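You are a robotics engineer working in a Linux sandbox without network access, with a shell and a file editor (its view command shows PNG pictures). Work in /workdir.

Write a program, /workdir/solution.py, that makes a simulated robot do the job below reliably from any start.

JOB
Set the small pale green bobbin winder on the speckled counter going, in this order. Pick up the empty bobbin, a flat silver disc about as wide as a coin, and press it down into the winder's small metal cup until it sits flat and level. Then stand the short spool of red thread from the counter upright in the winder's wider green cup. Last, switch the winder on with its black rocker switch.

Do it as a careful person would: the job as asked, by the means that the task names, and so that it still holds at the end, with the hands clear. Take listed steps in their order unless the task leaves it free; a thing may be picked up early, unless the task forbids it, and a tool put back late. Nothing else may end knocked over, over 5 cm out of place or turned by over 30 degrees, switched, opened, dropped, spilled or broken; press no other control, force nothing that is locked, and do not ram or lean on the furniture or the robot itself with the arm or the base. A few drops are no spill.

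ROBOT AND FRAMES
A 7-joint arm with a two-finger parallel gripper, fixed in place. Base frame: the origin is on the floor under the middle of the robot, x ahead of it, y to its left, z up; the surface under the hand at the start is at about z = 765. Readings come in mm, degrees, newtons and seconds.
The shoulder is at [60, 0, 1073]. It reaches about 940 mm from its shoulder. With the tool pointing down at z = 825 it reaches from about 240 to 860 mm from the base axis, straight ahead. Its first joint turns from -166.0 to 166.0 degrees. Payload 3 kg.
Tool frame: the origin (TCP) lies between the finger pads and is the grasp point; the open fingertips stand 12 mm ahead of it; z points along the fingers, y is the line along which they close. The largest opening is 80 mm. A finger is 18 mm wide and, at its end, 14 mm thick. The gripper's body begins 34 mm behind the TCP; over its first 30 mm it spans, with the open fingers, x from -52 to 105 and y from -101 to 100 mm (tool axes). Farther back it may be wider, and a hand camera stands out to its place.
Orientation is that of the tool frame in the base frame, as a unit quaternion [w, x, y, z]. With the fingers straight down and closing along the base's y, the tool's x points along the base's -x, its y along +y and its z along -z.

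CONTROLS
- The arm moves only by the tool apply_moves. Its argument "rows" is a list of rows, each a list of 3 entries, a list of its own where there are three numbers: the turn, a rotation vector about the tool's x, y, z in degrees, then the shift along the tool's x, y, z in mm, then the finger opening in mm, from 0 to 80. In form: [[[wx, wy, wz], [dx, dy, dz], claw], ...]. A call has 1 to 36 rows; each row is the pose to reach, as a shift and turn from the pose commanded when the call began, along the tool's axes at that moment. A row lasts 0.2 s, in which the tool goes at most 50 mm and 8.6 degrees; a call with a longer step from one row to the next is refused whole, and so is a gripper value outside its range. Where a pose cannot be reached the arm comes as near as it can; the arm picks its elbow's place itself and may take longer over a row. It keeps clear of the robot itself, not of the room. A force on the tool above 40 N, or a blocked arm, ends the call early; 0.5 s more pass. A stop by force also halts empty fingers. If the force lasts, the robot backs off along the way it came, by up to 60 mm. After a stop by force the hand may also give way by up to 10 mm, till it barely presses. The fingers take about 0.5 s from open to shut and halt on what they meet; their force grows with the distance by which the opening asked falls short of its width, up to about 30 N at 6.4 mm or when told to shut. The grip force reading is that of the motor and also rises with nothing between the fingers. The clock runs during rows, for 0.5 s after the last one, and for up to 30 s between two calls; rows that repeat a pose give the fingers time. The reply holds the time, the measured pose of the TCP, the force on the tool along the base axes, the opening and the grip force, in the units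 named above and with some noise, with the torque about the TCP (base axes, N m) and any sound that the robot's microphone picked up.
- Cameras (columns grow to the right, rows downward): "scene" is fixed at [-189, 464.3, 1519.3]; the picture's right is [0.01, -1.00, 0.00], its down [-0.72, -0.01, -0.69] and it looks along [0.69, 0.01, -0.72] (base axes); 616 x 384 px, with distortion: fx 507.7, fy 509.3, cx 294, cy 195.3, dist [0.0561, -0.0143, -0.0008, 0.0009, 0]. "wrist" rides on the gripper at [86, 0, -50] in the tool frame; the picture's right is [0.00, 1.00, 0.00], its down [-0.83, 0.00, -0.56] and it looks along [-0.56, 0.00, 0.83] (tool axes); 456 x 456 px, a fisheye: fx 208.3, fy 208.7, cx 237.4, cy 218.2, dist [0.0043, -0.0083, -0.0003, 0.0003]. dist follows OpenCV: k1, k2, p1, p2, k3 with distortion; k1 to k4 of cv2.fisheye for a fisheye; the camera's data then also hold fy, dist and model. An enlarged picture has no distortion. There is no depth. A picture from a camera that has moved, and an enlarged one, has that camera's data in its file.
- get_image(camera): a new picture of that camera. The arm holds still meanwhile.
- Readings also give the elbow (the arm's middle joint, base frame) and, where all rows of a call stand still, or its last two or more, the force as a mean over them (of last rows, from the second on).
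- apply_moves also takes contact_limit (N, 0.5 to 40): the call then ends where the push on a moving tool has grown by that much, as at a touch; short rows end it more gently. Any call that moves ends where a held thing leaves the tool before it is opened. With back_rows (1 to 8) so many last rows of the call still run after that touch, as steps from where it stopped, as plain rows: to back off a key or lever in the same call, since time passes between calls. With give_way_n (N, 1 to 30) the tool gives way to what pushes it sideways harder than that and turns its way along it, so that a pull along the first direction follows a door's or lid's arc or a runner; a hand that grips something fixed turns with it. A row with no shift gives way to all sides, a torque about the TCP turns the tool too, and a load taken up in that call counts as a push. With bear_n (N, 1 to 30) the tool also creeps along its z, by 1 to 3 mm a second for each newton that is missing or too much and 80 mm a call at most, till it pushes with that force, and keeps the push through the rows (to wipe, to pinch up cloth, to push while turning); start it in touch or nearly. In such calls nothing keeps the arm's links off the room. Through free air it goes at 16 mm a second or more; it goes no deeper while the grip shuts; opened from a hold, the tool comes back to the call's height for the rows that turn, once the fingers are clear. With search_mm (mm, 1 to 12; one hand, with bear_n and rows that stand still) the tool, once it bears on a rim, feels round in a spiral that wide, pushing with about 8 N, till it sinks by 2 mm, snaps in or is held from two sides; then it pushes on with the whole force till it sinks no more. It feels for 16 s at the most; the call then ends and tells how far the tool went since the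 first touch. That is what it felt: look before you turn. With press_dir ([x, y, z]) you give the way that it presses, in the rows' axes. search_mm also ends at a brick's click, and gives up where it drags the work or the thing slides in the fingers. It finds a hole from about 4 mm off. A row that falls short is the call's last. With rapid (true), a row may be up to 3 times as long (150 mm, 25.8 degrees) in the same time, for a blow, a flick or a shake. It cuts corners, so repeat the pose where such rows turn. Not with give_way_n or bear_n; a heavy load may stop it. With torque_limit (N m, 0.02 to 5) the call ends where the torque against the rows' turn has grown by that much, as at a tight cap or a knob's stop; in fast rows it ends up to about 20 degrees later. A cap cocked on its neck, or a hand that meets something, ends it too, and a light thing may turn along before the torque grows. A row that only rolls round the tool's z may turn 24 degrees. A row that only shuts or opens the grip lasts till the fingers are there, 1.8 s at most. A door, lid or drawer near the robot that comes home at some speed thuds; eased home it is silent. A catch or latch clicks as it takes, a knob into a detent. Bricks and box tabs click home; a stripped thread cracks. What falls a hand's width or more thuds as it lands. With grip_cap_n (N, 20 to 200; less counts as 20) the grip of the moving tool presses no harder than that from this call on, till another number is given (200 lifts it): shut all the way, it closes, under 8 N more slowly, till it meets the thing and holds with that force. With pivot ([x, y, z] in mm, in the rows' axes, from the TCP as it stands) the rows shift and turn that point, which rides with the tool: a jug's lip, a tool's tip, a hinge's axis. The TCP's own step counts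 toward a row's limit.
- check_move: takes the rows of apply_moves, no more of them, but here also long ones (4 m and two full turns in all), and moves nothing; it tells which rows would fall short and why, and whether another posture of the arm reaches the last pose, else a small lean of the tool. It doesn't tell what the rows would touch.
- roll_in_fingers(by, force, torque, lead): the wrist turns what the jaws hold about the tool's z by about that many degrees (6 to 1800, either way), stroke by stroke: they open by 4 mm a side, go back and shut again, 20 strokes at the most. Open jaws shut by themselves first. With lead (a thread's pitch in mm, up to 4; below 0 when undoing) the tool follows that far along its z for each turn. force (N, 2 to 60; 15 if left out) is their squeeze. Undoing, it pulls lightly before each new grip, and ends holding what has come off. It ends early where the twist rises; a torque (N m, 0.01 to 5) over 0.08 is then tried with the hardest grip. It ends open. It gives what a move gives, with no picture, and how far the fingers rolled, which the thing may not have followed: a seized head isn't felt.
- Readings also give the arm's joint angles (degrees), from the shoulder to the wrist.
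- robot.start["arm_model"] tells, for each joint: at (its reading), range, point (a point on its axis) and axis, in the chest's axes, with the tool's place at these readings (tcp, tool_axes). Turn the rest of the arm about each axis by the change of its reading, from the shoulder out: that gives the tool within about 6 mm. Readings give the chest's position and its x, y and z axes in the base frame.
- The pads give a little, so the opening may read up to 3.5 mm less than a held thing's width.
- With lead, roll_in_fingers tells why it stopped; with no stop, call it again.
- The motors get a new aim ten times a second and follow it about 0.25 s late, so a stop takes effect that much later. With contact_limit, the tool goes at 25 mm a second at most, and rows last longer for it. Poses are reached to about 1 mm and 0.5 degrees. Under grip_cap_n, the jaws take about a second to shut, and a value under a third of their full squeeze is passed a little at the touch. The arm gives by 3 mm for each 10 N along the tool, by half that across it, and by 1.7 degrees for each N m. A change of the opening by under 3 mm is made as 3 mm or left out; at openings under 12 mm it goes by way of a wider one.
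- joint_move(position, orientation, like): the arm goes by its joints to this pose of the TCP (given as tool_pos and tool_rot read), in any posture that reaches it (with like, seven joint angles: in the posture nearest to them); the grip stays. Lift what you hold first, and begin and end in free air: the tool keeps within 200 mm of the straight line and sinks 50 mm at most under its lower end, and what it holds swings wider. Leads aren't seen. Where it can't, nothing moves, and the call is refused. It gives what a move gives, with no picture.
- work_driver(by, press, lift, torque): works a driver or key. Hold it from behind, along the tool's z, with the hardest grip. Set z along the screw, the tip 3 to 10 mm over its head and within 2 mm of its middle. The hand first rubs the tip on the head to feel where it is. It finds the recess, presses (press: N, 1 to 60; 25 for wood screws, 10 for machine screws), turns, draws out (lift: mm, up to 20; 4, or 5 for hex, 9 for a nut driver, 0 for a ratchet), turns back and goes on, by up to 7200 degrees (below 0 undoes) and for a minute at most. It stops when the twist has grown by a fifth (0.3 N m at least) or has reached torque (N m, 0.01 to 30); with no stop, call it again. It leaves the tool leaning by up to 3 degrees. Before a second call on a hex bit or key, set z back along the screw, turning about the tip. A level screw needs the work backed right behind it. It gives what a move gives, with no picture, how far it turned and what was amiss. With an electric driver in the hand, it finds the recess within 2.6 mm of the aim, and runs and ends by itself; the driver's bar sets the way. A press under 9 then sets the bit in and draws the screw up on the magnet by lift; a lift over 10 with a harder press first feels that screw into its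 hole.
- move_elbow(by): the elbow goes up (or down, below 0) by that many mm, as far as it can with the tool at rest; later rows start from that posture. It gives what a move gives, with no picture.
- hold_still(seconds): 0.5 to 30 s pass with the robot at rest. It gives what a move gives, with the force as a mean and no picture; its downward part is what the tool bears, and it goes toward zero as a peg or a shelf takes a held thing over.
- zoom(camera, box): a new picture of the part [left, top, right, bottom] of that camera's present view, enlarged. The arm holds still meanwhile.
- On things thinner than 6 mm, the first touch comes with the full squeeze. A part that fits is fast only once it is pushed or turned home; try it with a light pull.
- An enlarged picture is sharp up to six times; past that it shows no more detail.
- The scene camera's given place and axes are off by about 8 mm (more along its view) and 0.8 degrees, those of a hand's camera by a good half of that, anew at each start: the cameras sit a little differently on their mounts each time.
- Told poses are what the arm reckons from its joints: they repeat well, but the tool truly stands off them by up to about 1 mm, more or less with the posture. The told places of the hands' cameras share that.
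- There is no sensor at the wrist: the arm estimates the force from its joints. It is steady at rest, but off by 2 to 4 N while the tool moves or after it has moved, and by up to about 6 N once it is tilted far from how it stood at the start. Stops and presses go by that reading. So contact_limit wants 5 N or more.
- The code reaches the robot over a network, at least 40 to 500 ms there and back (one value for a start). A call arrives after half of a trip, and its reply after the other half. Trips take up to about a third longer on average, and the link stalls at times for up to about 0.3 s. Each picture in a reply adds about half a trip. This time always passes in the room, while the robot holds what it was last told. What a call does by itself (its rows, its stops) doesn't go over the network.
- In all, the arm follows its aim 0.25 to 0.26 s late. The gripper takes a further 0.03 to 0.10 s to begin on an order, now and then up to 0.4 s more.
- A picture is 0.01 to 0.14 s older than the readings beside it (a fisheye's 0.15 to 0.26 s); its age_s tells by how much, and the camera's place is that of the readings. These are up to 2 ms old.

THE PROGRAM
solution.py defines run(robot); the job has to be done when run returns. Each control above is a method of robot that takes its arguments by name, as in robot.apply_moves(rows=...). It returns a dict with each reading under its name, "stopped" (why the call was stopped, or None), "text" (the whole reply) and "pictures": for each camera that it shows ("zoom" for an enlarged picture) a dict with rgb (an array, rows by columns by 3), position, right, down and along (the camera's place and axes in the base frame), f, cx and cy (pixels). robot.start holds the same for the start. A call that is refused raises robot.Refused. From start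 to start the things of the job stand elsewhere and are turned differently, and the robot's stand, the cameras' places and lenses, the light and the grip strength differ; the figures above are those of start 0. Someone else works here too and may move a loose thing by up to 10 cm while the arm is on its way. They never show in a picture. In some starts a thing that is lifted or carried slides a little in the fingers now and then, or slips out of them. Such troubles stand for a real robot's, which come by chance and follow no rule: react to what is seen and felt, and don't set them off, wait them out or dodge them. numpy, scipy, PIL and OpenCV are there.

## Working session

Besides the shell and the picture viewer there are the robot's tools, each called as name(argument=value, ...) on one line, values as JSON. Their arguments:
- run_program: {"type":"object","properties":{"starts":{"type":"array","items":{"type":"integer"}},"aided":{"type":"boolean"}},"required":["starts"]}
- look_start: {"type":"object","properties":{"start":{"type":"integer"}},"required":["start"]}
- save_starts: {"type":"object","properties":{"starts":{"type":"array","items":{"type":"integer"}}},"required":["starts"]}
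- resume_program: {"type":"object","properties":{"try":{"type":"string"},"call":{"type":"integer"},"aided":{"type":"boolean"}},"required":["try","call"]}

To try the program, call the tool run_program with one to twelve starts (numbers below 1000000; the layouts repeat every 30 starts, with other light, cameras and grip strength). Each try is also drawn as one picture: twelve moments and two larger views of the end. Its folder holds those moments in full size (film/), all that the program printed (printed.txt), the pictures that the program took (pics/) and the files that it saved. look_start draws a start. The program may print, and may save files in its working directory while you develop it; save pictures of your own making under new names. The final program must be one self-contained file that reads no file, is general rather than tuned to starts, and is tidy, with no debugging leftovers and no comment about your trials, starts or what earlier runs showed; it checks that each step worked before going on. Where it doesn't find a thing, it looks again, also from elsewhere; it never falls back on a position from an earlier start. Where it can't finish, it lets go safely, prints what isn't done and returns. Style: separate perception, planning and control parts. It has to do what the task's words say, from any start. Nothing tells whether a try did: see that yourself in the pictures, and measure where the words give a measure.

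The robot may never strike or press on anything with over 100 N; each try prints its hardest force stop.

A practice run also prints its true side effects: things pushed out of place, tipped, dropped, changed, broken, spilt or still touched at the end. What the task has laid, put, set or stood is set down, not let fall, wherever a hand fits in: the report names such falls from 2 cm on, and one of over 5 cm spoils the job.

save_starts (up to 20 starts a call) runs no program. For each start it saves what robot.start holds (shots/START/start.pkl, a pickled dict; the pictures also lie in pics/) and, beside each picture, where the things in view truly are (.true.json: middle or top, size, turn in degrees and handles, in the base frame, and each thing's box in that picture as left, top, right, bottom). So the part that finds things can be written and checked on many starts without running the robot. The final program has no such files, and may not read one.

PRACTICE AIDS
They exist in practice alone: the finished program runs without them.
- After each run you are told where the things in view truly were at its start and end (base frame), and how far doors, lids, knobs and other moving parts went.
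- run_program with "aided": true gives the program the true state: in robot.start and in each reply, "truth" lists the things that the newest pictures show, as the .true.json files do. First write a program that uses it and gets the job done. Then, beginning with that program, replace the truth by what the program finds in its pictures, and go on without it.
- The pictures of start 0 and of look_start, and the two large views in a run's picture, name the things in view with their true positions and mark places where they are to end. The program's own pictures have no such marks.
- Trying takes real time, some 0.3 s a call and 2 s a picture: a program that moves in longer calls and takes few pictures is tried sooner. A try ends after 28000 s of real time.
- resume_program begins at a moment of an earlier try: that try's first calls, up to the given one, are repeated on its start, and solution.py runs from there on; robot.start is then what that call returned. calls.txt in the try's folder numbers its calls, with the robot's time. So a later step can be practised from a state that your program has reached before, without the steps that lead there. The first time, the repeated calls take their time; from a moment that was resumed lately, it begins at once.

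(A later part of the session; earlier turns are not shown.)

run_program(starts=[193,200,212,218], aided=true)

```text
start 193: the program ran to its end; ended at 127 s after 75 calls; force stops 1, the hardest at 40 N; side effects: none; picture: runs/060_start193/film.png
truly, at the start (base frame, mm): empty bobbin middle [45.0, 608.0, 771.0], turned 79.0 degrees; bobbin winder bobbin seat top [483.0, 670.0, 811.0], turned -45.0 degrees; thread spool middle [93.0, 544.0, 786.0], turned -37.0 degrees; bobbin winder spool holder top [435.0, 725.0, 808.0], turned -45.0 degrees; bobbin winder power switch middle [435.0, 675.0, 813.0], turned to -7.0 degrees (shut -7.0, open 7.0); sewing machine handwheel middle [271.0, 733.0, 985.0], turned to 0.0 degrees (shut 0.0, open 360.0); thread spool middle [325.0, 467.0, 786.0], turned 45.0 degrees; sewing machine stitch dial middle [166.0, 739.0, 915.0], turned to 0.0 degrees (shut 0.0, open 70.0); laminator reverse button middle [562.0, 499.0, 858.0], slid to -0.0 (shut 0.0, open 3.0); sewing machine power switch middle [265.0, 739.0, 805.0], turned to -7.0 degrees (shut -7.0, open 7.0); bobbin winder spindle cup middle [483.0, 670.0, 811.0], turned to 0.0 degrees (shut 0.0, open 360.0); bobbin winder middle [453.0, 693.0, 794.0], turned -45.0 degrees
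truly, at the end (base frame, mm): empty bobbin middle [483.0, 670.0, 817.0], turned -55.0 degrees; bobbin winder bobbin seat top [483.0, 670.0, 811.0], turned 130.0 degrees; thread spool middle [435.0, 724.0, 829.0], turned 12.0 degrees; bobbin winder spool holder top [435.0, 725.0, 808.0], turned -45.0 degrees; bobbin winder power switch middle [435.0, 675.0, 813.0], turned to 7.0 degrees (shut -7.0, open 7.0); thread spool middle [325.0, 467.0, 786.0], turned 45.0 degrees; sewing machine handwheel middle [271.0, 733.0, 985.0], turned to 0.0 degrees (shut 0.0, open 360.0); sewing machine power switch middle [265.0, 739.0, 805.0], turned to -7.0 degrees (shut -7.0, open 7.0); bobbin winder spindle cup middle [483.0, 670.0, 811.0], turned to 4134.8 degrees (shut 0.0, open 360.0); bobbin winder middle [453.0, 693.0, 794.0], turned -45.0 degrees; laminator reverse button middle [562.0, 499.0, 858.0], slid to -0.0 (shut 0.0, open 3.0); thread spool middle [191.0, 827.0, 1071.0], turned 45.0 degrees; card in a laminating pouch middle [530.0, 276.0, 795.0], turned -45.0 degrees; sewing machine middle [129.0, 893.0, 915.0], turned -45.0 degrees; laminator middle [651.0, 396.0, 810.0], turned -45.0 degrees; bobbin winder cord middle [601.0, 796.0, 796.0]
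truly, parts that move: bobbin winder power switch turns from -7 (shut) to 7 (open) degrees: -7 at the start, -7 to 7 on the way, 7 at the end; sewing machine handwheel turns from 0 (shut) to 360 (open) degrees: 0 at the start, 0 to 0 on the way, 0 at the end; sewing machine stitch dial turns from 0 (shut) to 70 (open) degrees: 0 at the start, 0 to 0 on the way, 0 at the end; laminator reverse button slides from 0 (shut) to 3 (open) mm: -0 at the start, -0 to -0 on the way, -0 at the end; sewing machine power switch turns from -7 (shut) to 7 (open) degrees: -7 at the start, -7 to -7 on the way, -7 at the end; bobbin winder spindle cup turns from 0 (shut) to 360 (open) degrees: 0 at the start, -0.8 to 4134.8 on the way, 4134.8 at the end; sewing machine bobbin door turns from 0 (shut) to 92 (open) degrees: 0 at the start, 0 to 0 on the way, 0 at the end
71.1 ['load', 'insert', 'touch_down', 'follow', 'send'] | stopped in row 8: the force on the tool changed by as much as was asked; the commanded pos
106.3 ['load', 'insert', 'touch_down', 'follow', 'send'] | stopped in row 13: the force on the tool changed by as much as was asked; the commanded po
121.9 ['run', 'switch_on', 'touch_down', 'follow', 'send'] | stopped in row 6: the force on the tool passed its limit at 40 N (the readings are from af
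Done: the bobbin and the spool are in their cups and the winder runs.

start 200: the program ran to its end; ended at 130 s after 90 calls; force stops 0; side effects: none; picture: runs/060_start200/film.png
truly, at the start (base frame, mm): empty bobbin middle [267.0, 675.0, 771.0], turned 41.0 degrees; bobbin winder bobbin seat top [412.0, 670.0, 811.0], turned -45.0 degrees; thread spool middle [315.0, 631.0, 786.0], turned 105.0 degrees; bobbin winder spool holder top [364.0, 725.0, 808.0], turned -45.0 degrees; bobbin winder power switch middle [364.0, 675.0, 813.0], turned to -7.0 degrees (shut -7.0, open 7.0); card in a laminating pouch middle [460.0, 276.0, 795.0], turned -45.0 degrees; laminator reverse button middle [491.0, 499.0, 858.0], slid to -0.0 (shut 0.0, open 3.0); laminator middle [580.0, 396.0, 810.0], turned -45.0 degrees; thread spool middle [255.0, 467.0, 786.0], turned 45.0 degrees; button middle [750.0, 533.0, 1150.0], turned -64.0 degrees
truly, at the end (base frame, mm): empty bobbin middle [412.0, 670.0, 817.0], turned -4.0 degrees; bobbin winder bobbin seat top [412.0, 670.0, 811.0], turned 40.0 degrees; thread spool middle [364.0, 726.0, 829.0], turned 133.0 degrees; bobbin winder spool holder top [364.0, 725.0, 808.0], turned -45.0 degrees; bobbin winder power switch middle [364.0, 675.0, 813.0], turned to 7.0 degrees (shut -7.0, open 7.0); thread spool middle [255.0, 467.0, 786.0], turned 45.0 degrees; sewing machine handwheel middle [200.0, 733.0, 985.0], turned to 0.0 degrees (shut 0.0, open 360.0); sewing machine power switch middle [194.0, 739.0, 805.0], turned to -7.0 degrees (shut -7.0, open 7.0); bobbin winder spindle cup middle [412.0, 670.0, 811.0], turned to 3324.8 degrees (shut 0.0, open 360.0); bobbin winder middle [382.0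, 693.0, 794.0], turned -45.0 degrees; sewing machine stitch dial middle [96.0, 739.0, 915.0], turned to 0.0 degrees (shut 0.0, open 70.0); laminator reverse button middle [491.0, 499.0, 858.0], slid to -0.0 (shut 0.0, open 3.0); card in a laminating pouch middle [460.0, 276.0, 795.0], turned -45.0 degrees; sewing machine middle [58.0, 893.0, 915.0], turned -45.0 degrees; laminator middle [580.0, 396.0, 810.0], turned -45.0 degrees; bobbin winder cord middle [531.0, 796.0, 796.0]
truly, parts that move: bobbin winder power switch turns from -7 (shut) to 7 (open) degrees: -7 at the start, -7 to 7 on the way, 7 at the end; laminator reverse button slides from 0 (shut) to 3 (open) mm: -0 at the start, -0 to -0 on the way, -0 at the end; sewing machine handwheel turns from 0 (shut) to 360 (open) degrees: 0 at the start, 0 to 0 on the way, 0 at the end; sewing machine stitch dial turns from 0 (shut) to 70 (open) degrees: 0 at the start, 0 to 0 on the way, 0 at the end; sewing machine power switch turns from -7 (shut) to 7 (open) degrees: -7 at the start, -7 to -7 on the way, -7 at the end; bobbin winder spindle cup turns from 0 (shut) to 360 (open) degrees: 0 at the start, -0.9 to 3324.8 on the way, 3324.8 at the end
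114.6 ['load', 'insert', 'touch_down', 'follow', 'send'] | stopped in row 13: the force on the tool changed by as much as was asked; the commanded po
126.6 ['run', 'switch_on', 'touch_down', 'follow', 'send'] | stopped in row 6: the force on the tool changed by as much as was asked; the commanded pos
Done: the bobbin and the spool are in their cups and the winder runs.

start 212: the program ran to its end; ended at 90 s after 86 calls; force stops 0; side effects: none; picture: runs/060_start212/film.png
truly, at the start (base frame, mm): empty bobbin middle [309.0, 322.0, 771.0], turned 125.0 degrees; bobbin winder bobbin seat top [518.0, 634.0, 811.0], turned -45.0 degrees; thread spool middle [477.0, 519.0, 786.0], turned -142.0 degrees; bobbin winder spool holder top [470.0, 689.0, 808.0], turned -45.0 degrees; bobbin winder power switch middle [471.0, 640.0, 813.0], turned to -7.0 degrees (shut -7.0, open 7.0); card in a laminating pouch middle [566.0, 240.0, 795.0], turned -45.0 degrees
truly, at the end (base frame, mm): empty bobbin middle [518.0, 634.0, 817.0], turned -65.0 degrees; bobbin winder bobbin seat top [518.0, 634.0, 811.0], turned 106.0 degrees; thread spool middle [471.0, 689.0, 829.0], turned -93.0 degrees; bobbin winder spool holder top [470.0, 689.0, 808.0], turned -45.0 degrees; bobbin winder power switch middle [470.0, 640.0, 813.0], turned to 7.0 degrees (shut -7.0, open 7.0); thread spool middle [361.0, 431.0, 786.0], turned 45.0 degrees; sewing machine handwheel middle [307.0, 697.0, 985.0], turned to 0.0 degrees (shut 0.0, open 360.0); sewing machine power switch middle [301.0, 704.0, 805.0], turned to -7.0 degrees (shut -7.0, open 7.0); bobbin winder spindle cup middle [518.0, 634.0, 811.0], turned to 3030.9 degrees (shut 0.0, open 360.0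); bobbin winder middle [488.0, 658.0, 794.0], turned -45.0 degrees; sewing machine stitch dial middle [202.0, 704.0, 915.0], turned to 0.0 degrees (shut 0.0, open 70.0); laminator reverse button middle [598.0, 463.0, 858.0], slid to -0.0 (shut 0.0, open 3.0); card in a laminating pouch middle [566.0, 240.0, 795.0], turned -45.0 degrees; sewing machine middle [165.0, 857.0, 915.0], turned -45.0 degrees; laminator middle [686.0, 360.0, 810.0], turned -45.0 degrees; bobbin winder cord middle [637.0, 761.0, 796.0]
truly, parts that move: bobbin winder power switch turns from -7 (shut) to 7 (open) degrees: -7 at the start, -7 to 7 on the way, 7 at the end; sewing machine handwheel turns from 0 (shut) to 360 (open) degrees: 0 at the start, 0 to 0 on the way, 0 at the end; sewing machine stitch dial turns from 0 (shut) to 70 (open) degrees: 0 at the start, 0 to 0 on the way, 0 at the end; laminator reverse button slides from 0 (shut) to 3 (open) mm: -0 at the start, -0 to -0 on the way, -0 at the end; bobbin winder spindle cup turns from 0 (shut) to 360 (open) degrees: 0 at the start, 0 to 3030.9 on the way, 3030.9 at the end; sewing machine power switch turns from -7 (shut) to 7 (open) degrees: -7 at the start, -7 to -7 on the way, -7 at the end
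52.3 ['load', 'insert', 'touch_down', 'follow', 'send'] | stopped in row 8: the force on the tool changed by as much as was asked; the commanded pos
75.9 ['load', 'insert', 'touch_down', 'follow', 'send'] | stopped in row 12: the force on the tool changed by as much as was asked; the commanded po
86.9 ['run', 'switch_on', 'touch_down', 'follow', 'send'] | stopped in row 6: the force on the tool changed by as much as was asked; the commanded pos
Done: the bobbin and the spool are in their cups and the winder runs.

start 218: the program ran to its end; ended at 127 s after 86 calls; force stops 0; side effects: none; picture: runs/060_start218/film.png
truly, at the start (base frame, mm): empty bobbin middle [340.0, 238.0, 771.0], turned -162.0 degrees; bobbin winder bobbin seat top [518.0, 634.0, 811.0], turned -45.0 degrees; thread spool middle [397.0, 610.0, 786.0], turned 136.0 degrees; bobbin winder spool holder top [470.0, 689.0, 808.0], turned -45.0 degrees; bobbin winder power switch middle [471.0, 640.0, 813.0], turned to -7.0 degrees (shut -7.0, open 7.0); card in a laminating pouch middle [566.0, 240.0, 795.0], turned -45.0 degrees; thread spool middle [361.0, 431.0, 786.0], turned 45.0 degrees; laminator reverse button middle [598.0, 463.0, 858.0], slid to -0.0 (shut 0.0, open 3.0)
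truly, at the end (base frame, mm): empty bobbin middle [519.0, 635.0, 817.0], turned -101.0 degrees; bobbin winder bobbin seat top [518.0, 634.0, 811.0], turned -22.0 degrees; thread spool middle [470.0, 689.0, 829.0], turned 118.0 degrees; bobbin winder spool holder top [470.0, 689.0, 808.0], turned -45.0 degrees; bobbin winder power switch middle [470.0, 640.0, 813.0], turned to 7.0 degrees (shut -7.0, open 7.0); thread spool middle [361.0, 431.0, 786.0], turned 45.0 degrees; sewing machine handwheel middle [307.0, 697.0, 985.0], turned to 0.0 degrees (shut 0.0, open 360.0); sewing machine power switch middle [301.0, 704.0, 805.0], turned to -7.0 degrees (shut -7.0, open 7.0); bobbin winder spindle cup middle [518.0, 634.0, 811.0], turned to 3983.0 degrees (shut 0.0, open 360.0); bobbin winder middle [488.0, 658.0, 794.0], turned -45.0 degrees; sewing machine stitch dial middle [202.0, 704.0, 915.0], turned to 0.0 degrees (shut 0.0, open 70.0); laminator reverse button middle [598.0, 463.0, 858.0], slid to -0.0 (shut 0.0, open 3.0); card in a laminating pouch middle [566.0, 240.0, 795.0], turned -45.0 degrees; sewing machine middle [165.0, 857.0, 915.0], turned -45.0 degrees; laminator middle [686.0, 360.0, 810.0], turned -45.0 degrees; bobbin winder cord middle [637.0, 761.0, 796.0]
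truly, parts that move: bobbin winder power switch turns from -7 (shut) to 7 (open) degrees: -7 at the start, -7 to 7 on the way, 7 at the end; laminator reverse button slides from 0 (shut) to 3 (open) mm: -0 at the start, -0 to -0 on the way, -0 at the end; sewing machine handwheel turns from 0 (shut) to 360 (open) degrees: 0 at the start, 0 to 0 on the way, 0 at the end; sewing machine stitch dial turns from 0 (shut) to 70 (open) degrees: 0 at the start, 0 to 0 on the way, 0 at the end; sewing machine power switch turns from -7 (shut) to 7 (open) degrees: -7 at the start, -7 to -7 on the way, -7 at the end; bobbin winder spindle cup turns from 0 (shut) to 360 (open) degrees: 0 at the start, -0.2 to 3983 on the way, 3983 at the end; thread drawer slides from 0 (shut) to 379 (open) mm: 0 at the start, 0 to 0 on the way, 0 at the end; bobbins drawer slides from 0 (shut) to 379 (open) mm: 0 at the start, 0 to 0 on the way, 0 at the end
77.2 ['load', 'insert', 'touch_down', 'follow', 'send'] | stopped in row 8: the force on the tool changed by as much as was asked; the commanded pos
108.4 ['load', 'insert', 'touch_down', 'follow', 'send'] | stopped in row 13: the force on the tool changed by as much as was asked; the commanded po
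122.4 ['run', 'switch_on', 'touch_down', 'follow', 'send'] | stopped in row 7: the force on the tool changed by as much as was asked; the commanded pos
Done: the bobbin and the spool are in their cups and the winder runs.
```

```bash
cd /workdir; cp old/final_v4.py solution.py; cmp solution.py runs/059_start220/solution.py && cmp solution.py runs/057_start191/solution.py && echo "identical to the file tried on 191-220"; python -c "import ast;ast.parse(open('solution.py').read());print('parses')"; grep -nE "truth|open\(|pickle|imwrite|np\.load|_run|Tap" solution.py; grep -n "print(" solution.py
```

```text
identical to the file tried on 191-220
parses
1843:        print("Done: the bobbin and the spool are in their cups and the winder runs.")
1846:        print(f"Stopped because {reason}. Not done: {'; '.join(to_do[done:])}.")
```

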